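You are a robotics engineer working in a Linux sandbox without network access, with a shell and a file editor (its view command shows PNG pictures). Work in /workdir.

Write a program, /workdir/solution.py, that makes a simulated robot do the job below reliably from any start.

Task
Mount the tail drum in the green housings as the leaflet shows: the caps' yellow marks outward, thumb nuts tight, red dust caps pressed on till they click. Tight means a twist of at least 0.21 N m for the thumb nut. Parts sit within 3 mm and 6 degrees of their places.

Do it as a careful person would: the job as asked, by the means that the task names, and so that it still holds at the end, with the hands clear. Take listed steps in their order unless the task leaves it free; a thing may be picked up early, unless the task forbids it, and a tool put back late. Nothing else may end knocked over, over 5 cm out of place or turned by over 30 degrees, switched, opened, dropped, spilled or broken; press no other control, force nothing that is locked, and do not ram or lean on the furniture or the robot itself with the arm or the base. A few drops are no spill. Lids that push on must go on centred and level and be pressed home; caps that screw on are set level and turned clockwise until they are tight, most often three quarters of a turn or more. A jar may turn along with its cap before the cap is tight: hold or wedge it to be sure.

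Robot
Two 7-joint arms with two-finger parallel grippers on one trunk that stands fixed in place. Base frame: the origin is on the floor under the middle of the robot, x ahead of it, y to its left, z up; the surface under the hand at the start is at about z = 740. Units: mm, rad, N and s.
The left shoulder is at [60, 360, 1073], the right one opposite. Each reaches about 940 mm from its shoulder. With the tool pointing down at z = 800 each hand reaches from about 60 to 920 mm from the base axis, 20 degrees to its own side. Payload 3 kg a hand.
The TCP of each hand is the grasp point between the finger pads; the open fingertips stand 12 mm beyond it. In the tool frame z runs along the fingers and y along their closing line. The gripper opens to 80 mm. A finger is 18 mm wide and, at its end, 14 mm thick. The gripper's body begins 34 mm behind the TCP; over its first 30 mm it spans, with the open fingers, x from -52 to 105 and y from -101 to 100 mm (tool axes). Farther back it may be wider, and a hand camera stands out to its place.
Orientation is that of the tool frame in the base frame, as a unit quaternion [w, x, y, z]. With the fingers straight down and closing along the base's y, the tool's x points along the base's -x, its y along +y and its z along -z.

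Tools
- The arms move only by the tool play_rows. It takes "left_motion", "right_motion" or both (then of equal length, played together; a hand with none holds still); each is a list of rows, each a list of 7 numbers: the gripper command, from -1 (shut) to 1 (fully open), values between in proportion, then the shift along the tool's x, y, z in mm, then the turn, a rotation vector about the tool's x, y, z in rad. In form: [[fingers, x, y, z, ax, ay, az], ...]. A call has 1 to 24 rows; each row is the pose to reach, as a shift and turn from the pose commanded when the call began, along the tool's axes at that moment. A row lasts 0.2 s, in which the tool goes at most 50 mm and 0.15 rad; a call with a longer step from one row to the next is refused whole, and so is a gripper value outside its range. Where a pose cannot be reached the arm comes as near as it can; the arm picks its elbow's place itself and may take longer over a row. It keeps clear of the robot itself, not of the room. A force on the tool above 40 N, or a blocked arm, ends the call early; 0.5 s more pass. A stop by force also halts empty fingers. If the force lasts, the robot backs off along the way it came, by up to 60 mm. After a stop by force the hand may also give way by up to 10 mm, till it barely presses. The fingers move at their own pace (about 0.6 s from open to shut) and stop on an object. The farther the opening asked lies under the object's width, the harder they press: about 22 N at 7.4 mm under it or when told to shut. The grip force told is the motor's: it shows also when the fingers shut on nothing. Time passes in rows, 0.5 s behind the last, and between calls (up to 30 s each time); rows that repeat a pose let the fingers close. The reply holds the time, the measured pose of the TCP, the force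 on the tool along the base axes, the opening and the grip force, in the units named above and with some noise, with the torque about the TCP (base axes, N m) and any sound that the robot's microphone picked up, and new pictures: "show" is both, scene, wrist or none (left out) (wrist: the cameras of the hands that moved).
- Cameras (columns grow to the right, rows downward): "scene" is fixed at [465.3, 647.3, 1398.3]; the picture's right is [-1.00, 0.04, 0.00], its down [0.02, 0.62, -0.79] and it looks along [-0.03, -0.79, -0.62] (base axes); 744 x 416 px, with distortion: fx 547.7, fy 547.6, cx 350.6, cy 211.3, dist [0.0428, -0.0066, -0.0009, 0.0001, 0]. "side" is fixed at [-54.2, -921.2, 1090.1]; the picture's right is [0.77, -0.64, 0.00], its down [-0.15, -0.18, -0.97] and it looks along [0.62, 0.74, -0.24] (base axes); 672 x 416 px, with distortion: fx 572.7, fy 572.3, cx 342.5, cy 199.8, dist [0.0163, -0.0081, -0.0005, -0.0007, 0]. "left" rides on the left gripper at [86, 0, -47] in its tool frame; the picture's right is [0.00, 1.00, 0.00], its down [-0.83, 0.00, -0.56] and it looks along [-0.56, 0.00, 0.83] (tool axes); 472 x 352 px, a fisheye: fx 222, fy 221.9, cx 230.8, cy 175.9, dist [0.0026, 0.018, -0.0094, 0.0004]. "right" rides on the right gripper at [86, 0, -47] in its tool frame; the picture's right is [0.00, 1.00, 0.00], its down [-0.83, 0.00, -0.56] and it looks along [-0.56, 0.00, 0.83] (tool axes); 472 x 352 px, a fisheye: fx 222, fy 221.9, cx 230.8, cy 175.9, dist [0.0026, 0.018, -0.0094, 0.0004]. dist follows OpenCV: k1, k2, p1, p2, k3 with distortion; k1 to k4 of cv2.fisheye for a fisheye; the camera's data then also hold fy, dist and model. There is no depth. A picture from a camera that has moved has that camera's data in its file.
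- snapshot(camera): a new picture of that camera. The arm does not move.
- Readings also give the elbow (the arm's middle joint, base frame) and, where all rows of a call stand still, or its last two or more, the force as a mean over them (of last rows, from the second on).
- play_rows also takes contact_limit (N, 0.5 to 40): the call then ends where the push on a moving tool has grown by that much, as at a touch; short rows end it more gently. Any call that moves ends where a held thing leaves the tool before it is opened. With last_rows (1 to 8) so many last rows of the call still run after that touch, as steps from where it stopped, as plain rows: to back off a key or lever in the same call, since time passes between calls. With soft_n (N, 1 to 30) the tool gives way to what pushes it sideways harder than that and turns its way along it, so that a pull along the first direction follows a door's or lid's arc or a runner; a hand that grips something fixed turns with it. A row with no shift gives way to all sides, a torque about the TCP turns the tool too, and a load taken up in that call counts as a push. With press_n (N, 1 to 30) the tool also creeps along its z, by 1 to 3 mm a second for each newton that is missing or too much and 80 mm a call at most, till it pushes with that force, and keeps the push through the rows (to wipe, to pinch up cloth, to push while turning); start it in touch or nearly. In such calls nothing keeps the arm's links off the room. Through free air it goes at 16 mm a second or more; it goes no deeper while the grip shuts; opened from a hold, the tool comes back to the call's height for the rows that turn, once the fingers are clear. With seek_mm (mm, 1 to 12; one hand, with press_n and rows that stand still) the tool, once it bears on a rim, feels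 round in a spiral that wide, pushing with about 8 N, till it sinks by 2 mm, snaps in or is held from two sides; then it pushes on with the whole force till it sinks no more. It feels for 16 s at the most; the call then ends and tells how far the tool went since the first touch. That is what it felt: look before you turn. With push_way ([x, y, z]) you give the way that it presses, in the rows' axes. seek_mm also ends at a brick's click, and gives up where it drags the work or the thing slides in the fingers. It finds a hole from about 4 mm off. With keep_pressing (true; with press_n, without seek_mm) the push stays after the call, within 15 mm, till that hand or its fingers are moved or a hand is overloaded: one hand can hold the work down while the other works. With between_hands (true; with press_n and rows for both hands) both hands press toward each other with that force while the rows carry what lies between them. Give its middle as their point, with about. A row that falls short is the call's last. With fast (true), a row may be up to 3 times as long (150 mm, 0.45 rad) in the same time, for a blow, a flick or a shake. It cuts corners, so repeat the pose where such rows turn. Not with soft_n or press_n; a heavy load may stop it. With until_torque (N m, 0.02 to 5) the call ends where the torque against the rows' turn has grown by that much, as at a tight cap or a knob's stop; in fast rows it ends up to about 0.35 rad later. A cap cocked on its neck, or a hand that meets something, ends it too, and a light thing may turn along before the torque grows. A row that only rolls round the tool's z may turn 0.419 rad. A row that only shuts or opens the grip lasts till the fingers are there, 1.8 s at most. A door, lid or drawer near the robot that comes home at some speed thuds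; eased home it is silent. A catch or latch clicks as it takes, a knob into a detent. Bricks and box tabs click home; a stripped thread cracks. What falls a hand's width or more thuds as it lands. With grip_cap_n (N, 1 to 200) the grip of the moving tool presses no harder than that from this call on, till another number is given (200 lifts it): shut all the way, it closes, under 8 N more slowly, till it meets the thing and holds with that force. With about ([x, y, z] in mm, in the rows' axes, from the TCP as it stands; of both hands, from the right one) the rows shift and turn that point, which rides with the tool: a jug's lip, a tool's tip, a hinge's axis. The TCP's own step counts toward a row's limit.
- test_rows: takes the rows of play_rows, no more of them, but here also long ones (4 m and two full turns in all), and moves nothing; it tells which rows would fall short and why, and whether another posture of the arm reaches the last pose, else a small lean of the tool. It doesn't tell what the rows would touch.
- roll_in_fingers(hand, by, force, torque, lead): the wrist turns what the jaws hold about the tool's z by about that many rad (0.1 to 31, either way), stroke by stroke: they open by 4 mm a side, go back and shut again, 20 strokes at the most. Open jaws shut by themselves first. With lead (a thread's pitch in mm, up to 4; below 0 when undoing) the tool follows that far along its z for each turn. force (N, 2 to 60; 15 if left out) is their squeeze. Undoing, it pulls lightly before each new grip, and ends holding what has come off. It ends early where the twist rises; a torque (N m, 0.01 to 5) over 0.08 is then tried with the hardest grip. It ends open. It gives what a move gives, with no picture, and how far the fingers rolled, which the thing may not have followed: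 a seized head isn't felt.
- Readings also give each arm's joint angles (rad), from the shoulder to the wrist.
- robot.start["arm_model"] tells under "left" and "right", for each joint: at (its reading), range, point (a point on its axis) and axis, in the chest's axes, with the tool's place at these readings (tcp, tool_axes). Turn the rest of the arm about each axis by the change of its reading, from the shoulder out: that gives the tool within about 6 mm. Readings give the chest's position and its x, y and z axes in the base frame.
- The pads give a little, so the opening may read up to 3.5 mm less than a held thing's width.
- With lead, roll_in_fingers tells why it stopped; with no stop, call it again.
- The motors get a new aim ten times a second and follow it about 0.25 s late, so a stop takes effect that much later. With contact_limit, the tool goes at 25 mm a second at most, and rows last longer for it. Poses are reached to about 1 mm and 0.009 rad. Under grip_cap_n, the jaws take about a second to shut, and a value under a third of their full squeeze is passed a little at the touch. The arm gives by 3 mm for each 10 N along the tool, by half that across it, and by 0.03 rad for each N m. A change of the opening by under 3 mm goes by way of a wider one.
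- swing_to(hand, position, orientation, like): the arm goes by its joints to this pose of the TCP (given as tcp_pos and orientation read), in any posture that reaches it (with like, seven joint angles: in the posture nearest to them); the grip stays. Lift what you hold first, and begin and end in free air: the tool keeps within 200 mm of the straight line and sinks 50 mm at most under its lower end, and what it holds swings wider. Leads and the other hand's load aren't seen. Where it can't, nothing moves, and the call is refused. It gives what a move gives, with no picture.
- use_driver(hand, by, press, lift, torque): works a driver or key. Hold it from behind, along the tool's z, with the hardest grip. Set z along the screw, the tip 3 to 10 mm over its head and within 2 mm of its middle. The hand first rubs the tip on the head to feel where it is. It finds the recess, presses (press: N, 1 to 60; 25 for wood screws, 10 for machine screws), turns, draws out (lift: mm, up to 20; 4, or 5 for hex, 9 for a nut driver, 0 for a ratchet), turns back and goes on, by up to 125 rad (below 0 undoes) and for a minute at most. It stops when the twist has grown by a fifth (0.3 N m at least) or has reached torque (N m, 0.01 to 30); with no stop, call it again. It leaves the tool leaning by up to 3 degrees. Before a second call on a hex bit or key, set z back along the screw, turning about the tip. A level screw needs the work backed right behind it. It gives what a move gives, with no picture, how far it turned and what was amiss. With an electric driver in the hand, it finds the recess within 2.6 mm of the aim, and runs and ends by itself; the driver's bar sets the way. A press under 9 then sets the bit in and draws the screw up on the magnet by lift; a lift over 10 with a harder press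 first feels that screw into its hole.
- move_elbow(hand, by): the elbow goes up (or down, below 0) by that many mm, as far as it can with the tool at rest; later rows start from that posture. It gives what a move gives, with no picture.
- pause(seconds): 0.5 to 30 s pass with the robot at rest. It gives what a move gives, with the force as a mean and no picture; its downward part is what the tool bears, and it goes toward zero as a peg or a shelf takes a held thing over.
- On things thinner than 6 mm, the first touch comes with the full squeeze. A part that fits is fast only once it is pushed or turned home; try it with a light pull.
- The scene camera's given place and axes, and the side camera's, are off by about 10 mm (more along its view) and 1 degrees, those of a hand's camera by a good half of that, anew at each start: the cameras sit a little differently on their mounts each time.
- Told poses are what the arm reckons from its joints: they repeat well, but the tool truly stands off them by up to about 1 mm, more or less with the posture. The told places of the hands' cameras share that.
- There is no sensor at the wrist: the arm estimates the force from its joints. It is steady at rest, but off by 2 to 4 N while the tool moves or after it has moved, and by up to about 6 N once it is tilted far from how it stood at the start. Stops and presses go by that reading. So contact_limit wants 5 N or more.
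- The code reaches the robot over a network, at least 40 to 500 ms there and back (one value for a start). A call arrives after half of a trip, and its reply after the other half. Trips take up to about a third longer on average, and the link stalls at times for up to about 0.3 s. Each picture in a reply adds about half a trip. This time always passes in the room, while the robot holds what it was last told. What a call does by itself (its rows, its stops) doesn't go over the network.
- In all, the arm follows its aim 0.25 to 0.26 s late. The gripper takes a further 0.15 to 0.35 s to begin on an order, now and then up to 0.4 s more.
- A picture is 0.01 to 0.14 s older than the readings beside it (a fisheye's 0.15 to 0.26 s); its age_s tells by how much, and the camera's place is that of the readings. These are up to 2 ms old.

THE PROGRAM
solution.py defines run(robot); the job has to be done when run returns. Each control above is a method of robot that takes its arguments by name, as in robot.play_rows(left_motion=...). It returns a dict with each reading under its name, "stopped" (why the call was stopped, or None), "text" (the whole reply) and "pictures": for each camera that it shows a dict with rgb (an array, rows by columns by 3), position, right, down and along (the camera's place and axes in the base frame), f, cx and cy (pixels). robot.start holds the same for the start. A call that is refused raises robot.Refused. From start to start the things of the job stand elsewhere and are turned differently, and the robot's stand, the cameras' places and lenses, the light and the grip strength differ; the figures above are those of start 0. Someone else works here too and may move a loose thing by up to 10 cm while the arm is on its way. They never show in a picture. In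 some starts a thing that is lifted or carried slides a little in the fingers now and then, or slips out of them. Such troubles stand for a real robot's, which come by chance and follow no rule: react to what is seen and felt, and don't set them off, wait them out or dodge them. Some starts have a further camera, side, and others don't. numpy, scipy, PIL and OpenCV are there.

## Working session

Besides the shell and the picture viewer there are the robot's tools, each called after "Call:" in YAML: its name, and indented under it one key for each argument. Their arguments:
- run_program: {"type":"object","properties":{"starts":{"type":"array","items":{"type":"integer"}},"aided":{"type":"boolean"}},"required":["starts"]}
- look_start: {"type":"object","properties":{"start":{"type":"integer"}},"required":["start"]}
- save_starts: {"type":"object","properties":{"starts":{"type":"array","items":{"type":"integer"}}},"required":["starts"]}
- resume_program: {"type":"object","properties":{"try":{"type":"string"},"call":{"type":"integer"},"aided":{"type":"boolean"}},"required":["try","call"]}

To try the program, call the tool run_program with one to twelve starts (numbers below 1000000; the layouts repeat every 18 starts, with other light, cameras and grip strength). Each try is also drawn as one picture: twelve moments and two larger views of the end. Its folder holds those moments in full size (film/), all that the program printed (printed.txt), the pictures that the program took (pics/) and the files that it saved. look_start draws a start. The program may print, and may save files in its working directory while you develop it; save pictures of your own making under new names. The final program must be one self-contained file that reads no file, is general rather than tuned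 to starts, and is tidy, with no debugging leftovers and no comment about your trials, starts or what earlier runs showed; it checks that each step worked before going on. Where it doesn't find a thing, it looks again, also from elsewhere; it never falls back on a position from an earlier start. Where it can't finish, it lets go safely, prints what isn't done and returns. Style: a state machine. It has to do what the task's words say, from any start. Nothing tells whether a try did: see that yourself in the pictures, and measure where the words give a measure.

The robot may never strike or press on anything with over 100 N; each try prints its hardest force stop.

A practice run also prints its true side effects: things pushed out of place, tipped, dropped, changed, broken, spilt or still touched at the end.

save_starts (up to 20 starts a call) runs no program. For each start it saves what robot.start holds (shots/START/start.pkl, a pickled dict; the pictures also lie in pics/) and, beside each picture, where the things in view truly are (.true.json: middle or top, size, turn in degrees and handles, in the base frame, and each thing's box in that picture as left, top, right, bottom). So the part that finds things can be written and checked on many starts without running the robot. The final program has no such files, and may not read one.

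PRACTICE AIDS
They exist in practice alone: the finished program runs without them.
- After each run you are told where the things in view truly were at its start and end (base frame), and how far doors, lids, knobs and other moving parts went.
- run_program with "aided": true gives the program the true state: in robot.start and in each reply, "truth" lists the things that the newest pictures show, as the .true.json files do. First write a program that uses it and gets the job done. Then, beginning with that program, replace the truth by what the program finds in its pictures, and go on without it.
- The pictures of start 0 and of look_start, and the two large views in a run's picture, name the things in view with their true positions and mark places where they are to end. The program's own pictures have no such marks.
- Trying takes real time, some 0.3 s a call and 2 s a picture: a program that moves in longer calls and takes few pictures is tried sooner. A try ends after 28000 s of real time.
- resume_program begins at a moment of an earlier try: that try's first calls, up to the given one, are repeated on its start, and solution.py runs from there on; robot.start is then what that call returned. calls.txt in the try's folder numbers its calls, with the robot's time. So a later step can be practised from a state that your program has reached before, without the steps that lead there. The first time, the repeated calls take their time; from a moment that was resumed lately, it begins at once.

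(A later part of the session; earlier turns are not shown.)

```bash
cd /workdir; cat src/j_mount.py src/k_job.py
```

```text
# ---------------------------------------------------------------- work on the base

ALONG_AXIS = Pose.along((0, 0, 0), EY).R
SEAT_Y = {"drum": 0.0, "shaft": 0.0, "spacer": 51.0, "bearing": 71.0, "disc": GROOVE_Y}
QUARTERS = np.arange(4) * np.pi / 2
NUT_PITCH, NUT_GRIP = 1.25, 13.0    # per turn; the TCP's height over a nut that is being turned
THREAD_START = 7.7                  # a nut's height over its seat when it first meets the thread
TIGHT = 0.21                        # N m


@dataclass(frozen=True)
class Seat:
    """A part's place on the base; side is 1 for the left housing, stud is 1 for the far stud."""
    kind: str
    side: int = 0
    stud: int = 0

    def __str__(self):
        return " ".join(filter(None, [("", "left", "right")[self.side], ("", "far", "near")[self.stud], self.kind]))

    @property
    def pose(self):
        """In the base's axes."""
        if self.kind == "cap":
            return Pose([0, self.side * HOUSING_Y, 0], turn((self.side < 0) * np.pi * EZ))
        if self.kind == "nut":
            return Pose([self.stud * STUD_X, self.side * HOUSING_Y, FLANGE + SIZES["nut"][1]])
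        if self.kind == "dust cap":
            return Pose([0, self.side * HOUSING_Y, NIPPLE_TOP - 2.3])
        return Pose([0, self.side * SEAT_Y[self.kind], 0], ALONG_AXIS)


class Site:
    """One arm's work at one place on the base, guided by the base as that arm's camera sees it."""

    def __init__(self, hands, arm, place, yaws):
        self.bench, self.arm, self.place = hands.bench, arm, place
        self.views, self.held = [], arm.held and arm.held.pose
        self.bench.level_base()
        tools = [Pose(self.target.p + 30 * EZ, self.bench.base.R @ down(yaw)) for yaw in yaws]
        self.R = min(tools, key=lambda tool: self.bench.strain(arm, tool) + self.bench.blindness(tool(hand_points(40.0)))).R
        hands.make_way(arm, self.target.p)

    @property
    def target(self):
        return self.bench.base @ self.place

    def tool(self, height):
        """The tool's pose that has the held part, or else the TCP, this far over the place."""
        target = self.target.shifted(height * EZ)
        if not self.arm.held:
            return Pose(target.p, self.R)
        if self.arm.held.kind == "cap":
            return target @ self.held.inv
        axis = self.R @ self.held.axis
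        R = turn_between(axis * np.sign(axis @ target.axis), target.axis) @ self.R
        return Pose(target.p - R @ self.held.p, R)

    def look_at(self, height, carried=lambda view: []):
        """Goes to this height over the place, and renews the base's pose and the held part's."""
        arm, bench, goal = self.arm, self.bench, self.tool(height)
        near = norm((arm.pose.p - goal.p)[:2]) < 20 and norm(rotvec_of(arm.pose.R @ goal.R.T)) < 0.2
        view = arm.move(goal, step=20, look=True) if near else arm.travel(goal, look=True, step=35)
        if arm.held:
            self.held = arm.check_hold(view, carried(view))
        view.screens += carried(view)
        self.views = self.views[-1:] + [view]
        for views, reaches in ((self.views, (5, 4, 3, 2, 1.5, 1.5)), ([view], (14, 11, 8, 6, 4, 3, 2, 1.5))):
            seen = fit(BASE, bench.base, views, [reaches[0] / 2] * 2 + [1.5, 0.3, 0.3, reaches[0] / 8],
                       screens=bench.on_seats(), reaches=reaches)
            if seen.support > 0.42:
                bench.base, self.views = seen.pose, views
                return
        raise Trouble("the base is not seen where it was")

    def line_up(self, height):
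        """Settles exactly over the place at this height."""
        for _ in range(3):
            goal = self.tool(height)
            if norm((self.arm.pose.p - goal.p)[:2]) < 0.3:
                break
            self.arm.move(goal, step=10)

    def height(self):
        """How far the held part is over its place."""
        return ((self.arm.pose @ self.held).p - self.target.p)[2]

    def lower(self, enough, force=10.0, deepest=-3.0):
        """Lowers the held part until it bears, and feels round for the way in if that is too high."""
        arm = self.arm
        arm.feel(self.tool(deepest), force)
        if self.height() > enough:
            arm.play([arm.pose] * 2, press_n=force, seek_mm=3)
        if self.height() > enough:
            stuck = self.height()
            self.leave()
            raise Trouble(f"the {arm.held.kind} stopped {stuck:.0f} mm over its seat")

    def leave(self):
        self.arm.move(self.arm.pose.shifted(60 * EZ), step=15)

    def find(self, seat, spread, shift=(0, 0, 0)):
        """How far a part is off its seat in the latest view, along the base's axes; None if it is not there."""
        base = self.bench.base
        seen = fit(SHAPES[seat.kind], base @ seat.pose.shifted(shift), self.views[-1:], spread, base.R,
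                   self.bench.on_seats(but=seat) + [(BASE, base)])
        return base.inv(seen.pose.p) - seat.pose.p if seen.support > 0.45 else None

    def confirm(self, seat, height, spread, within=2.5):
        """Looks whether a part sits on its seat, and notes it as mounted."""
        for extra in (0, 25):
            self.look_at(height + extra)
            off = self.find(seat, spread)
            if off is not None and norm(off) < within:
                self.bench.mounted.add(seat)
                return
        raise Trouble(f"the {seat} is not seen on its seat")


def seat_drum(hands, stack):
    """Lowers the drum with its bearings into the housings."""
    arm = stack.holder
    stack.feeder.travel(stack.feeder.home, arm.pose.p[2] - 10)
    between_lips = (stack.rings["bearing", NEAR] + stack.rings["bearing", FAR]) / 2
    site = Site(hands, arm, Seat("drum").pose.shifted(arm.sign * between_lips * EY), [-arm.sign * np.pi / 2])
    arm.travel(site.tool(150), arm.pose.p[2], step=30)
    for height in (80, 28):
        site.look_at(height, lambda view: stack.pieces(stack.drum_pose(view), "drum"))
    site.line_up(25)
    site.lower(2.5)
    arm.let_go()
    site.leave()
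    hands.bench.mounted |= {Seat("shaft")} | {Seat(kind, side) for kind in RINGS for side in (-1, 1)}


def confirm_drum(hands, arm):
    site = Site(hands, arm, Seat("drum").pose, [-arm.sign * np.pi / 2])
    site.confirm(Seat("drum"), 70, [0.5, 3, 2, 1, 0.01, 1], within=6)


def push_bearing(hands, arm, side):
    """Pushes a bearing, and the shaft's end with it, in against the housing's lip to clear the groove."""
    seat = Seat("bearing", side)
    site = Site(hands, arm, Pose([0, side * (SHAFT_END + FINGER_SIDE), 7.5]), [-side * np.pi / 2, side * np.pi / 2][:1 + (arm.sign != side)])
    arm.set_opening(0)
    site.look_at(55)
    for force in (12, 16, 20):
        outward = side * hands.bench.base.R[:, 1]
        beside = 14 * outward
        arm.move(site.tool(30).shifted(beside), step=15)
        arm.feel(site.tool(0).shifted(beside))
        arm.feel(site.tool(0).shifted(-2 * outward), force)
        arm.move(arm.pose.shifted(5 * outward))
        site.look_at(55)
        off = site.find(seat, [0.3, 3, 0.3, 0.3, 0.3, 0.3], shift=side * EY)
        if off is not None and side * off[1] < 1.2:
            return
    raise Trouble(f"the {seat} does not go in against its lip")


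def mount_disc(hands, arm, seat):
    """Sets the disc into its groove until the fingers meet the bearing, and lets it settle."""
    site = Site(hands, arm, seat.pose, [0, np.pi])
    for height in (85, 48):
        site.look_at(height)
    site.line_up(46)
    site.lower(10, TOUCH, deepest=2)
    arm.let_go(2.5)
    site.leave()
    site.confirm(seat, 70, [1, 1, 3, 2, 0.01, 2])


def mount_cap(hands, arm, seat):
    """Lowers the cap over both studs, its yellow marks outward."""
    site = Site(hands, arm, seat.pose, [0, np.pi])
    for height in (85, STUD_TOP + 7):
        site.look_at(height)
    site.line_up(STUD_TOP + 4)
    site.lower(2.5)
    arm.let_go(3)
    site.leave()
    site.confirm(seat, 90, [1, 1, 2, 2, 2, 2], within=3)
    if marks_outward(site.target, site.views[-1:]).R[:, 1] @ site.target.R[:, 1] < 0:
        hands.bench.mounted.remove(seat)
        raise Trouble(f"the marks of the {seat} face inward")


def start_nut(hands, arm, seat):
    """Sets the nut on its stud, down to where the thread begins."""
    site = Site(hands, arm, seat.pose, QUARTERS)
    for height in (65, 23):
        site.look_at(height)
    site.line_up(19)
    site.lower(THREAD_START + 3, 8)
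    arm.let_go()
    hands.bench.mounted.add(seat)


def tighten_nut(hands, arm, seat):
    """Runs a nut down and turns it until the wrist feels more than the twist that is asked for.

    The fingers begin across their former grip, which squares a nut that has tipped between them.
    """
    bench = hands.bench
    across = heading(bench.base.R.T @ arm.pose.R[:, 1])
    site = Site(hands, arm, seat.pose, [across, across + np.pi])
    arm.set_opening(42)
    site.look_at(THREAD_START + NUT_GRIP + 12)

    def nut_offset(expected):
        site.views = [arm.look()]
        found = [site.find(seat, [1, 1, 2.5, 2, 2, 0.01], shift=height * EZ) for height in (THREAD_START, 3.5, 0)]
        return np.median([off for off in found if off is not None] or [expected * EZ], 0)

    def reach_round(off):
        centre = bench.base(seat.pose.p + off * [1, 1, 0]) + (NUT_GRIP + np.clip(off[2], 0, 4)) * EZ
        arm.feel(Pose(centre, down(heading(-arm.pose.R[:, 0]))))

    def roll(by, torque):
        """Turns the nut; gives the twist that it was felt to bear, or zero."""
        reply = hands.link.call("roll_in_fingers", hand=arm.side, by=float(by), force=60, torque=torque, lead=NUT_PITCH)
        stopped = reply["stopped"] or ""
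        slipped = re.search(r"at about ([\d.]+) N m", stopped)
        return torque if "torque asked" in stopped else float(slipped[1]) if slipped else 0.0

    off = nut_offset(THREAD_START)
    reach_round(off)
    arm.fingers(0)
    if arm.width < SIZES["nut"][0] + 6:
        bench.mounted.remove(seat)
        arm.fingers(42)
        raise Trouble(f"the {seat} is not on its stud")
    for _ in range(7):
        twist = roll(min(31, 2 * np.pi * max(off[2], 0) / NUT_PITCH + 4), TIGHT + 0.05)
        off = nut_offset(max(off[2] - 3.3, 0))
        if twist > TIGHT + 0.01 and off[2] < 2:
            roll(2, 2 * TIGHT)
            site.leave()
            return
        reach_round(off)
    site.leave()
    raise Trouble(f"the {seat} does not come tight")


def mount_dust_cap(hands, arm, seat):
    """Presses the dust cap onto the nipple until it snaps."""
    site = Site(hands, arm, seat.pose, QUARTERS)
    for height in (60, 20):
        site.look_at(height)
    site.line_up(15)
    hands.link.sounds = ""
    site.lower(4, 12)
    if not hands.link.snapped:
        arm.feel(site.tool(-8), 20)
    if not hands.link.snapped and site.height() > 1:
        site.leave()
        raise Trouble(f"the {seat} did not click")
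    arm.let_go()
    site.leave()
    site.confirm(seat, 40, [1, 1, 3, 2, 2, 0.01])


# ---------------------------------------------------------------- the job

SIDES = (1, -1)
NUTS = [Seat("nut", side, stud) for side in SIDES for stud in (-1, 1)]
TRIES_PER_STEP, TRIES_IN_ALL = 4, 20


class State(Enum):
    SURVEY = "finding the base and the parts"
    DRUM = "taking up the drum"
    SHAFT = "putting the shaft through the drum"
    RINGS = "putting on the spacers and bearings"
    SEAT = "setting the drum into the housings"
    DISCS = "fitting the end discs"
    CAPS = "fitting the caps"
    NUTS = "fitting and tightening the thumb nuts"
    DUST_CAPS = "pressing on the dust caps"
    INSPECT = "the last look at the work"
    RECOVER = "looking round again"
    FINISH = "letting go and clearing the hands"
    END = "nothing"


class Job:
    """The state machine: each state does one piece of work, checks it, and names the next state."""

    def __init__(self, robot):
        self.hands = Hands(robot)
        self.stack = Stack(self.hands)
        self.tight, self.inspected, self.troubles = set(), False, []
        self.states = {
            State.SURVEY: self.survey, State.DRUM: self.take_drum, State.SHAFT: self.insert_shaft,
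            State.RINGS: self.thread_ring, State.SEAT: self.seat_drum, State.DISCS: self.fit_disc,
            State.CAPS: self.fit_cap, State.NUTS: self.fit_nut, State.DUST_CAPS: self.fit_dust_cap,
            State.INSPECT: self.inspect, State.RECOVER: self.recover, State.FINISH: self.finish,
        }

    def run(self):
        state = State.SURVEY
        while state is not State.END:
            try:
                state = self.states[state]() or self.due()
            except Trouble as trouble:
                print(f"While {state.value}: {trouble}.")
                state = self.after_trouble(state)

    def after_trouble(self, state):
        self.troubles.append((self.due(), self.progress()))
        if state is State.FINISH:
            return State.END
        if self.troubles.count(self.troubles[-1]) > TRIES_PER_STEP or len(self.troubles) > TRIES_IN_ALL:
            return State.FINISH
        return State.RECOVER if self.hands.bench else State.SURVEY

    # ---- what is done and what is left

    def progress(self):
        bench = self.hands.bench
        return len(bench.mounted) + len(self.tight) if bench and bench.mounted else len(self.stack.rings)

    def empty_seats(self, kind):
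        return [Seat(kind, side) for side in SIDES if Seat(kind, side) not in self.hands.bench.mounted]

    def left_to_do(self):
        """The states whose work is not done, in the leaflet's order."""
        bench, stack = self.hands.bench, self.stack
        if bench is None:
            return [state for state in State if state not in (State.RECOVER, State.FINISH, State.END)]
        loose = Seat("shaft") not in bench.mounted
        open_work = {
            State.DRUM: loose and not stack.holder.holds("drum"),
            State.SHAFT: loose and stack.shaft is None,
            State.RINGS: loose and len(stack.rings) < 4,
            State.SEAT: Seat("drum") not in bench.mounted,
            State.DISCS: self.empty_seats("disc"),
            State.CAPS: self.empty_seats("cap"),
            State.NUTS: len(self.tight) < len(NUTS),
            State.DUST_CAPS: self.empty_seats("dust cap"),
            State.INSPECT: not self.inspected,
        }
        return [state for state, is_open in open_work.items() if is_open]

    def due(self):
        return (self.left_to_do() + [State.FINISH])[0]

    def still_loose(self):
        """How many parts of each kind should lie on the bench."""
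        used = [seat.kind for seat in self.hands.bench.mounted] + [arm.held.kind for arm in self.hands.arms if arm.held]
        if "shaft" not in used:
            used += [kind for kind, _ in self.stack.rings] + ["shaft"] * (self.stack.shaft is not None)
        return {kind: count - used.count(kind) for kind, count in COUNTS.items()}

    def arms_for(self, seat):
        """The arms that can work at this seat with ease, that of its own side first."""
        arms = sorted(self.hands.arms, key=lambda arm: -arm.sign * seat.side)
        tool = Pose(self.hands.bench.base(seat.pose.p) + 20 * EZ, DOWN)
        return arms[:1] + [arm for arm in arms[1:] if arm.stretch(tool) < FULL_STRETCH - 35]

    # ---- the states

    def survey(self):
        base = self.hands.locate_base()
        self.hands.calibrate(base)
        self.hands.bench = Bench(base)
        self.hands.look_round(self.hands.arms, COUNTS)

    def take_drum(self):
        hands, stack = self.hands, self.stack
        for kind in ("shaft", *RINGS):
            if len(hands.bench.lying(kind)) < self.still_loose()[kind]:
                raise Trouble(f"a {kind} is not in sight")
            for part in hands.bench.lying(kind):
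                hands.bring_near(part, stack.feeder, gone=hands.bench.lying("drum") + hands.bench.lying("shaft"))
        hands.fetch("drum", [stack.holder])
        stack.present()

    def insert_shaft(self):
        self.hands.take("shaft", [self.stack.feeder])
        self.stack.insert_shaft()

    def thread_ring(self):
        stack = self.stack
        kind, end = next(place for place in RING_ORDER if place not in stack.rings)
        stack.set_shaft()
        self.hands.take(kind, [stack.feeder])
        stack.thread(end)

    def seat_drum(self):
        if self.stack.holder.holds("drum"):
            seat_drum(self.hands, self.stack)
        confirm_drum(self.hands, self.stack.holder)

    def fit_disc(self):
        """The first disc then backs its bearing while the second bearing is pushed in."""
        seat = self.empty_seats("disc")[0]
        arms = self.arms_for(seat)
        for arm in [arm for arm in arms if not arm.held][:1]:
            push_bearing(self.hands, arm, seat.side)
        mount_disc(self.hands, self.hands.fetch("disc", arms), seat)

    def fit_cap(self):
        seat = self.empty_seats("cap")[0]
        mount_cap(self.hands, self.hands.fetch("cap", self.arms_for(seat)), seat)

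    def fit_nut(self):
        seat = next(seat for seat in NUTS if seat not in self.tight)
        arm = self.arms_for(seat)[0]
        if seat not in self.hands.bench.mounted:
            arm = self.hands.fetch("nut", self.arms_for(seat))
            start_nut(self.hands, arm, seat)
        tighten_nut(self.hands, arm, seat)
        self.tight.add(seat)

    def fit_dust_cap(self):
        seat = self.empty_seats("dust cap")[0]
        mount_dust_cap(self.hands, self.hands.fetch("dust cap", self.arms_for(seat)), seat)

    def inspect(self):
        """Looks over each housing; what is not on its seat becomes open work again."""
        mounted = self.hands.bench.mounted
        for side in SIDES:
            arm = self.arms_for(Seat("cap", side))[0]
            site = Site(self.hands, arm, Seat("cap", side).pose, [-side * np.pi / 2])
            arm.set_opening(80)
            for seat in [seat for seat in mounted if seat.side == side and seat.kind in ("nut", "dust cap")]:
                mounted.remove(seat)
                self.tight.discard(seat)
                site.confirm(seat, 100, [1, 1, 2, 2, 2, 0.01], within=3)
                self.tight |= {seat} & set(NUTS)
        self.inspected = True

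    def recover(self):
        """Lifts the hands clear and looks anew for the base and for the parts that are left."""
        hands, stack = self.hands, self.stack
        hands.stand_clear()
        if stack.holder.holds("drum"):
            wanted = {kind: count for kind, count in self.still_loose().items() if kind in ("shaft", *RINGS)}
            hands.look_round([stack.feeder], wanted, len(self.troubles))
        else:
            self.stack = Stack(hands)
            hands.look_round(hands.arms, self.still_loose(), len(self.troubles))

    def finish(self):
        left = self.left_to_do()
        print("Not done: " + "; ".join(state.value for state in left) + "." if left else "The tail drum is mounted.")
        self.hands.stand_clear()
        for arm in reversed(self.hands.arms):
            if arm.held:
                self.hands.put_down(arm, arm)
            arm.travel(arm.home)
        return State.END


def run(robot):
    Job(robot).run()
```

```bash
cd /workdir; cat src/a_vision.py src/b_shapes.py src/c_parts.py
```

```text
"""Mounts the conveyor tail drum in its housings with two arms and the hand cameras."""
import itertools
import re
from dataclasses import dataclass
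from enum import Enum
from functools import cached_property, lru_cache

import cv2
import numpy as np
from scipy import ndimage
from scipy.optimize import least_squares
from scipy.spatial.transform import Rotation

DEG = np.pi / 180
EX, EY, EZ = np.eye(3)
HANDS = ("left", "right")
BENCH = 740.0


# ---------------------------------------------------------------- geometry

def unit(v):
    v = np.asarray(v, float)
    return v / (np.linalg.norm(v, axis=-1, keepdims=True) + 1e-12)


def norm(v):
    return float(np.linalg.norm(v))


def turn(rotvec):
    return cv2.Rodrigues(np.asarray(rotvec, float))[0]


def rotvec_of(matrix):
    return Rotation.from_matrix(matrix).as_rotvec()


def ramp(value, zero, one):
    return np.clip((value - zero) / (one - zero), 0, 1)


def wrap(angle):
    return (angle + np.pi) % (2 * np.pi) - np.pi


def heading(v):
    return float(np.arctan2(v[1], v[0]))


def level(angle):
    return np.array([np.cos(angle), np.sin(angle), 0.0])


def turn_between(a, b):
    """The smallest rotation that takes direction a to direction b."""
    axis = np.cross(a, b)
    return turn(unit(axis) * np.arctan2(norm(axis), np.dot(a, b)))


class Pose:
    """A rigid placement: rotation R and position p."""

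    def __init__(self, p=(0, 0, 0), R=np.eye(3)):
        self.p, self.R = np.array(p, float), np.array(R, float)

    def __matmul__(self, other):
        return Pose(self.p + self.R @ other.p, self.R @ other.R)

    def __call__(self, points):
        return np.asarray(points, float) @ self.R.T + self.p

    @property
    def inv(self):
        return Pose(-self.R.T @ self.p, self.R.T)

    @property
    def axis(self):
        return self.R[:, 2]

    def shifted(self, by):
        return Pose(self.p + by, self.R)

    def nudged(self, step):
        """Shifted by step[:3] and turned by step[3:] about its own origin (outer axes)."""
        return Pose(self.p + step[:3], turn(step[3:]) @ self.R)

    @staticmethod
    def along(p, axis):
        """The pose with its z along the axis and its x level."""
        z = unit(axis)
        x = unit(np.cross(EZ, z)) if abs(z[2]) < 0.99 else unit(np.cross(EY, z))
        return Pose(p, np.column_stack([x, np.cross(z, x), z]))


# ---------------------------------------------------------------- pictures

class View:
    """A fisheye picture of a hand camera, with the poses of the camera and of its tool."""

    def __init__(self, picture):
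        self.rgb = np.asarray(picture["rgb"], np.float32)
        u, _, vt = np.linalg.svd(np.array([picture[k] for k in ("right", "down", "along")]).T)
        self.told = self.pose = Pose(picture["position"], u @ vt)
        self.focal = np.array([picture["f"], picture["fy"]])
        self.centre = np.array([picture["cx"], picture["cy"]])
        self.dist = np.array(picture["dist"], float)
        self.tool = None
        self.screens = []

    @cached_property
    def opponent(self):
        """Brightness and two colour differences, in which edges are sought."""
        mix = np.array([[0.3, 0.5, 0.2], [1.5, -1.5, 0], [0.6, 0.6, -1.2]], np.float32)
        return cv2.GaussianBlur(self.rgb, (0, 0), 0.6) @ mix.T

    @cached_property
    def tints(self):
        """How well each pixel matches each material, judged against the bench's own colour."""
        log = np.log(cv2.GaussianBlur(self.rgb, (0, 0), 0.7) + 6)
        tone = np.stack([log[..., 0] - log[..., 1], log[..., 1] - log[..., 2], log[..., 1]], -1)
        wood = np.array([0.24, 0.39, 4.84], np.float32)
        for width in (0.14, 0.08):
            near = (np.abs(tone - wood) < [width, 1.4 * width, 1]).all(-1)
            if near.mean() > 0.03:
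                wood = np.median(tone[near], 0)
        red, yellow, light = np.moveaxis(tone - wood, -1, 0)
        grey = ramp(np.hypot(red + 0.2, yellow + 0.33), 0.24, 0.13)
        glare = ramp(self.rgb[..., :2].min(-1), 225, 245)
        return {
            "wood": ramp(np.hypot(red, 0.7 * (yellow - 0.02)), 0.17, 0.09),
            "brass": np.maximum(ramp(yellow - 1.3 * red, 0.1, 0.24) * ramp(red, -0.3, -0.2), 0.8 * glare),
            "grey": grey,
            "black": grey * ramp(light, -0.15, -0.45),
            "steel": np.maximum(grey, ramp(red, 0.1, 0.2) * ramp(red - yellow, 0.55, 0.35) * ramp(yellow - 1.3 * red, 0.1, 0)),
            "green": ramp(red, -0.27, -0.38) * ramp(yellow, -0.55, -0.42),
            "blue": ramp(yellow, -0.45, -0.62) * ramp(red, -0.18, -0.3),
            "red": ramp(red, 0.25, 0.45) * ramp(red - yellow, 0.3, 0.5),
        }

    def shows(self, points):
        """Which points are in the picture and not behind the hand."""
        flat = points.reshape(-1, 3)
        shown = self.inside(self.project(flat))
        for shape, place in self.screens:
            shown[shown] = ~shape.blocks(place.inv(self.pose.p), place.inv(flat[shown]), shrink=-0.8)
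        return shown.reshape(points.shape[:-1])

    @cached_property
    def clear(self):
        """A map that is 1 where the picture shows the room and not the hand."""
        rows, columns = self.rgb.shape[:2]
        pixels = np.stack(np.meshgrid(np.arange(0.5, columns, 2), np.arange(0.5, rows, 2)), -1)
        return cv2.resize(self.shows(self.pose(self.rays(pixels) * 200)).astype(np.float32), (columns, rows))

    @cached_property
    def bare_wood(self):
        return self.tints["wood"] * self.clear

    def _stretch(self, angle):
        a, k = angle * angle, self.dist
        return 1 + a * (k[0] + a * (k[1] + a * (k[2] + a * k[3])))

    def project(self, points):
        q = (np.asarray(points, float) - self.pose.p) @ self.pose.R
        radius = np.hypot(q[..., 0], q[..., 1]) + 1e-9
        angle = np.minimum(np.arctan2(radius, q[..., 2]), 1.45)
        return q[..., :2] * (angle * self._stretch(angle) / radius)[..., None] * self.focal + self.centre

    def rays(self, pixels):
        """Unit rays in the camera's own axes."""
        m = (np.asarray(pixels, float) - self.centre) / self.focal
        radius = np.linalg.norm(m, axis=-1) + 1e-12
        angle = radius
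        for _ in range(5):
            angle = radius / self._stretch(angle)
        return np.concatenate([m * (np.sin(angle) / radius)[..., None], np.cos(angle)[..., None]], -1)

    def inside(self, pixels, margin=3):
        rows, columns = self.rgb.shape[:2]
        u, v = pixels[..., 0], pixels[..., 1]
        return ((u > margin) & (u < columns - 1 - margin) & (v > margin) & (v < rows - 1 - margin)
                & (np.hypot(u - self.centre[0], v - self.centre[1]) < 1.03 * self.focal[0] - margin))


def sample(image, pixels, how=cv2.INTER_LINEAR):
    """The image's values at pixel positions of any shape."""
    shape = pixels.shape[:-1]
    flat = pixels.reshape(-1, 2).astype(np.float32)
    width = 256
    padded = np.zeros((-(-max(len(flat), 1) // width) * width, 2), np.float32)
    padded[:len(flat)] = flat
    values = cv2.remap(image, padded.reshape(-1, width, 2), None, how, borderMode=cv2.BORDER_REPLICATE)
    return values.reshape(-1, *image.shape[2:])[:len(flat)].reshape(*shape, *image.shape[2:])


def on_plane(camera, rays, height):
    """Where rays (in the camera's axes) meet the level plane at this height."""
    way = rays @ camera.R.T
    return camera.p + way * ((height - camera.p[2]) / np.minimum(way[..., 2], -1e-3))[..., None]


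# ---------------------------------------------------------------- shapes

class Shape:
    """A thing's sharp edges and the boxes and upright cylinders that fill it, in its own axes."""

    def __init__(self):
        self.points, self.tangents = np.zeros((0, 3)), np.zeros((0, 3))
        self.barrels, self.solids = [], []

    def _add(self, points, tangents):
        self.points = np.vstack([self.points, points])
        self.tangents = np.vstack([self.tangents, np.broadcast_to(tangents, points.shape)])
        return self

    def line(self, *corners):
        for a, b in zip(np.array(corners[:-1], float), np.array(corners[1:], float)):
            count = max(1, round(norm(b - a) / 2))
            self._add(a + np.outer((np.arange(count) + 0.5) / count, b - a), unit(b - a))
        return self

    def arc(self, centre, radius, u=EX, v=EY, start=0.0, end=2 * np.pi):
        count = max(6, round((end - start) * np.sqrt(radius) * 2.2))
        angle = start + (end - start) * (np.arange(count)[:, None] + 0.5) / count
        return self._add(np.array(centre) + radius * (np.cos(angle) * u + np.sin(angle) * v),
                         np.cos(angle) * v - np.sin(angle) * u)

    def box(self, low, high):
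        low, high = np.array(low, float), np.array(high, float)
        self.solids.append((False, (low + high) / 2, np.abs(high - low) / 2))
        return self

    def cylinder(self, radius, low, high, chamfer=0.0, at=(0, 0), rims=(0, 1)):
        self.barrels.append((np.array([*at, 0.0]), radius, low + chamfer + 0.5, high - chamfer - 0.5))
        self.solids.append((True, np.array([*at, (low + high) / 2]),
                            np.array([radius - chamfer / 2] * 2 + [(high - low - chamfer) / 2])))
        for rim in rims:
            self.arc([*at, (low + chamfer / 2, high - chamfer / 2)[rim]], radius - chamfer / 2)
        return self

    def ring(self, radius, *heights):
        for height in heights:
            self.arc([0, 0, height], radius)
        return self

    def blocks(self, eye, points, shrink=0.35):
        """Which points are hidden from the eye by this shape."""
        hidden = np.zeros(len(points), bool)
        way = points - eye
        way = np.where(np.abs(way) < 1e-9, 1e-9, way)
        for is_round, centre, half in self.solids:
            origin, half = eye - centre, half - shrink
            near, far = (-half * np.sign(way) - origin) / way, (half * np.sign(way) - origin) / way
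            if is_round:
                a, b = (way[:, :2] ** 2).sum(1), way[:, :2] @ origin[:2]
                square = b * b - a * (origin[:2] @ origin[:2] - half[0] ** 2)
                root = np.sqrt(np.maximum(square, 0))
                near[:, 0], far[:, 0] = (-b - root) / a, (-b + root) / a
            hidden |= np.maximum(near.max(1), 0) < np.minimum(far.min(1), 1)
        return hidden

    def edges(self, eye):
        """Points and tangents of the edges and outlines that the shape shows to the eye."""
        points, tangents = [self.points], [self.tangents]
        for at, radius, low, high in self.barrels:
            distance = norm((eye - at)[:2])
            if distance > radius * 1.05:
                heights = np.linspace(low, high, max(3, round((high - low) / 1.5)))
                for side in (-1, 1):
                    foot = at + radius * level(heading(eye - at) + side * np.arccos(radius / distance))
                    points.append(foot + np.outer(heights, EZ))
                    tangents.append(np.tile(EZ, (len(heights), 1)))
        points, tangents = np.vstack(points), np.vstack(tangents)
        shown = ~self.blocks(eye, points)
        return points[shown], tangents[shown]

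    @cached_property
    def cloud(self):
        """Points that fill the shape, about 4 mm apart."""
        clouds = []
        for is_round, centre, half in self.solids:
            steps = [np.linspace(-h, h, int(h / 2) + 2) for h in half]
            grid = np.stack(np.meshgrid(*steps), -1).reshape(-1, 3)
            if is_round:
                grid[:, :2] *= (half[0] / np.maximum(np.hypot(grid[:, 0], grid[:, 1]), half[0]))[:, None]
            clouds.append(grid + centre)
        return np.vstack(clouds)

    @cached_property
    def bounds(self):
        return self.cloud.min(0), self.cloud.max(0)

    @cached_property
    def core(self):
        """Some sixty points spread through the shape, a little inside its skin."""
        cloud = self.cloud
        picked, distance = [], np.linalg.norm(cloud - cloud.mean(0), axis=1)
        for _ in range(60):
            picked.append(cloud[distance.argmax()])
            distance = np.minimum(distance, np.linalg.norm(cloud - picked[-1], axis=1))
        return picked - 1.2 * unit(picked - cloud.mean(0))

    def gap(self, points):
        """Each point's distance from the shape, below zero inside it."""
        gaps = []
        for is_round, centre, half in self.solids:
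            over = np.abs(points - centre) - half
            if is_round:
                over = np.stack([np.linalg.norm((points - centre)[..., :2], axis=-1) - half[0], over[..., 2]], -1)
            gaps.append(np.linalg.norm(np.maximum(over, 0), axis=-1) + np.minimum(over.max(-1), 0))
        return np.min(gaps, 0)


def shown_edges(shape, pose, view, screens=()):
    """The shape's edges in the base frame that are in the picture and behind no screen."""
    points, tangents = shape.edges(pose.inv(view.pose.p))
    points, tangents = pose(points), tangents @ pose.R.T
    shown = view.shows(points)
    for other, place in screens:
        shown &= ~other.blocks(place.inv(view.pose.p), place.inv(points), shrink=-0.8)
    return points[shown], tangents[shown]


def seek_edges(view, points, tangents, reach):
    """For each point: the image normal, the offset along it of the best edge nearby, its strength."""
    pixels = view.project(points)
    along = unit(view.project(points + 0.2 * tangents) - pixels)
    normal = along[:, ::-1] * [-1, 1]
    offsets = np.arange(-reach - 1, reach + 1.01, 0.5)
    spots = pixels[:, None] + offsets[:, None] * normal[:, None]
    profile = sum(sample(view.opponent, spots + k * along[:, None]) for k in (-1, 0, 1)) / 3
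    slope = np.linalg.norm(profile[:, 2:] - profile[:, :-2], axis=-1)
    inner = slope[:, 1:-1]
    strength = inner / (profile[:, 2:-2, 0] + 60)
    peak = (inner >= slope[:, :-2]) & (inner > slope[:, 2:])
    merit = peak * np.tanh(strength / 0.12) * np.exp(-0.5 * (offsets[2:-2] / (0.6 * reach)) ** 2)
    rows, best = np.arange(len(points)), merit.argmax(1)
    before, top, after = (slope[rows, best + k] for k in range(3))
    fine = 0.25 * (after - before) / np.maximum(2 * top - before - after, 1e-3)
    return normal, offsets[2:-2][best] + np.clip(fine, -0.3, 0.3), strength[rows, best] * peak[rows, best]


@dataclass
class Fit:
    """A fitted pose; support is the share of the expected edges that lie where they should."""
    pose: Pose
    support: float
    count: int


def fit(shape, guess, views, spread, axes=np.eye(3), screens=(), reaches=(5, 4, 3, 2, 1.5, 1.5)):
    """Moves the shape onto the edges in the pictures.

    spread holds how far the guess may be off along (mm) and about (degrees) the given axes.
    """
    frame = np.kron(np.eye(2), axes)
    prior = frame @ np.diag(1 / (np.array(spread, float) * np.repeat([1, DEG], 3)) ** 2) @ frame.T
    pose, support, count = guess, 0.0, 0
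    for reach in reaches:
        slopes, offsets, trusts = [], [], []
        for view in views:
            points, tangents = shown_edges(shape, pose, view, screens)
            if len(points) < 8:
                continue
            normal, offset, strength = seek_edges(view, points, tangents, reach)
            pixels = view.project(points)
            pull = np.stack([((view.project(points + 0.1 * e) - pixels) * normal).sum(1) for e in np.eye(3)], 1) * 10
            slopes.append(np.hstack([pull, np.cross(points - pose.p, pull)]))
            offsets.append(offset)
            trusts.append(np.tanh(strength / 0.06) ** 2)
        if not slopes:
            return Fit(guess, 0.0, 0)
        slope, offset, trust = np.vstack(slopes), np.concatenate(offsets), np.concatenate(trusts)
        count = len(offset)
        moved = np.concatenate([pose.p - guess.p, rotvec_of(pose.R @ guess.R.T)])
        step = np.zeros(6)
        for _ in range(4):
            weight = trust / (1 + ((offset - slope @ step) / (0.35 * reach)) ** 2) ** 2 * 4 / max(1, count / 60)
            step = np.linalg.solve(slope.T * weight @ slope + prior, slope.T * weight @ offset - prior @ moved)
        support = float(np.mean(trust * np.exp(-0.5 * ((offset - slope @ step) / 0.8) ** 2)))
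        pose = pose.nudged(step)
    return Fit(pose, support, count)


# ---------------------------------------------------------------- the parts of the kit

AXIS_HEIGHT = 44.0                  # of the drum's axis and the housings' tops, over the bench
HOUSING_Y, STUD_X, STUD_TOP = 75.8, 46.0, 37.5
GROOVE_Y = 83.3
FLANGE, NIPPLE_TOP = 22.0, 45.5     # over the cap's foot


def base_shape():
    """The plate with both housings; the origin is the middle of the drum's axis, which is y."""
    shape, floor = Shape(), -38.0
    inner, outer = HOUSING_Y - 16, HOUSING_Y + 16
    shape.box([-70, -115, -AXIS_HEIGHT], [70, 115, floor])
    shape.line(*[[70 * a, 115 * b, floor] for a, b in ((1, 1), (1, -1), (-1, -1), (-1, 1), (1, 1))])
    outline = ((58, inner), (13.7, inner), (13.7, 64), (20.2, 64), (20.2, 79), (23.2, 79), (23.2, 87.6),
               (20.2, 87.6), (20.2, outer), (58, outer), (58, inner))
    for b in (-1, 1):
        shape.box([-58, b * inner, floor], [58, b * outer, -23.2])
        for radius, y in ((13.7, inner), (13.7, 64), (20.2, 79), (20.2, 87.6), (20.2, outer)):
            shape.arc([0, b * y, 0], radius, EX, -EZ, 0, np.pi)
        for y in (inner, outer):
            shape.line([-58, b * y, 0], [-58, b * y, floor], [58, b * y, floor], [58, b * y, 0])
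        for a in (-1, 1):
            shape.box([a * 20.2, b * inner, floor], [a * 58, b * outer, 0])
            shape.line(*[[a * x, b * y, 0] for x, y in outline])
            shape.line([a * 58, b * inner, floor], [a * 58, b * outer, floor])
            shape.cylinder(4, 0, STUD_TOP, 0.8, at=(a * STUD_X, b * HOUSING_Y), rims=(1,))
    return shape


def cap_shape():
    """A housing cap; the origin is the middle of its foot, the yellow marks are on its +y side."""
    shape, hump = Shape(), 31.0
    start = np.arcsin(FLANGE / hump)
    waist = hump * np.cos(start)
    for a in (-1, 1):
        shape.box([a * 20, -16, 0], [a * 58, 16, FLANGE]).arc([a * STUD_X, 0, FLANGE], 4.55)
        shape.line(*[[a * x, y, FLANGE] for x, y in ((waist, -16), (58, -16), (58, 16), (waist, 16), (waist, -16))])
        shape.line([a * 21, -16, 0], [a * 58, -16, 0], [a * 58, 16, 0], [a * 21, 16, 0])
        shape.line([a * 58, 11.5, FLANGE], [a * 25, 11.5, FLANGE], [a * 25, 16, FLANGE])
        shape.arc([0, a * 16, 0], hump, EX, EZ, start, np.pi - start)
        for y in (-16, 16):
            shape.line([a * 58, y, 0], [a * 58, y, FLANGE])
    shape.box([-21, -16, 14], [21, 16, 22.5]).box([-13, -16, 20], [13, 16, 28.5])
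    return shape.cylinder(3.1, 36, NIPPLE_TOP, 1, rims=(1,))


def hand_shape(opening):
    """The gripper in its tool's axes."""
    shape, gap = Shape(), opening / 2
    for side in (-1, 1):
        for thick, near, far, low, high in ((9, 0, 14, -10, 12), (9, 3, 19, -17, -9), (10, 8, 26, -25, -16),
                                            (12, 14, 32, -36, -24)):
            shape.box([-thick, side * (gap + near), low], [thick, side * (gap + far), high])
    return shape.box([-33, -101, -34], [33, 101, -110]).box([-52, -35, -34], [33, 35, -110])


CAMERA_BODY = Shape().box([30, -32, -34], [105, 32, -85])
BASE = base_shape()
SIZES = {"drum": (28, 38.2), "shaft": (8, 78), "spacer": (13, 12.5), "bearing": (20, 7), "disc": (23, 4),
         "cap": (58, 16), "nut": (14, 7.5), "dust cap": (7, 8)}     # radius and half length
SHAPES = {
    "drum": Shape().cylinder(28, -38.2, 38.2, 2).ring(22.3, -38.2, 38.2).ring(8, -38.2, 38.2),
    "shaft": Shape().cylinder(8, -78, 78, 1.4, rims=()).ring(8, -76, 76).ring(6.8, -78, 78),
    "spacer": Shape().cylinder(13, -12.5, 12.5, 1.2, rims=()).ring(13, -11.3, 11.3).ring(11.8, -12.5, 12.5)
    .ring(9.4, -12.5, 12.5),
    "bearing": Shape().cylinder(20, -7, 7, 0.75).ring(16.7, -7, 7).ring(11.35, -7, 7).ring(9.25, -7, 7),
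    "disc": Shape().cylinder(22.7, -4, 4),
    "cap": cap_shape(),
    "nut": Shape().cylinder(14, -2.5, 7.5, 0.6).ring(4.45, 7.5).cylinder(8, -7.5, -2.5, rims=(0,)),
    "dust cap": Shape().cylinder(6.9, -8, 6).cylinder(4.5, 6, 8, rims=(1,)),
}
```

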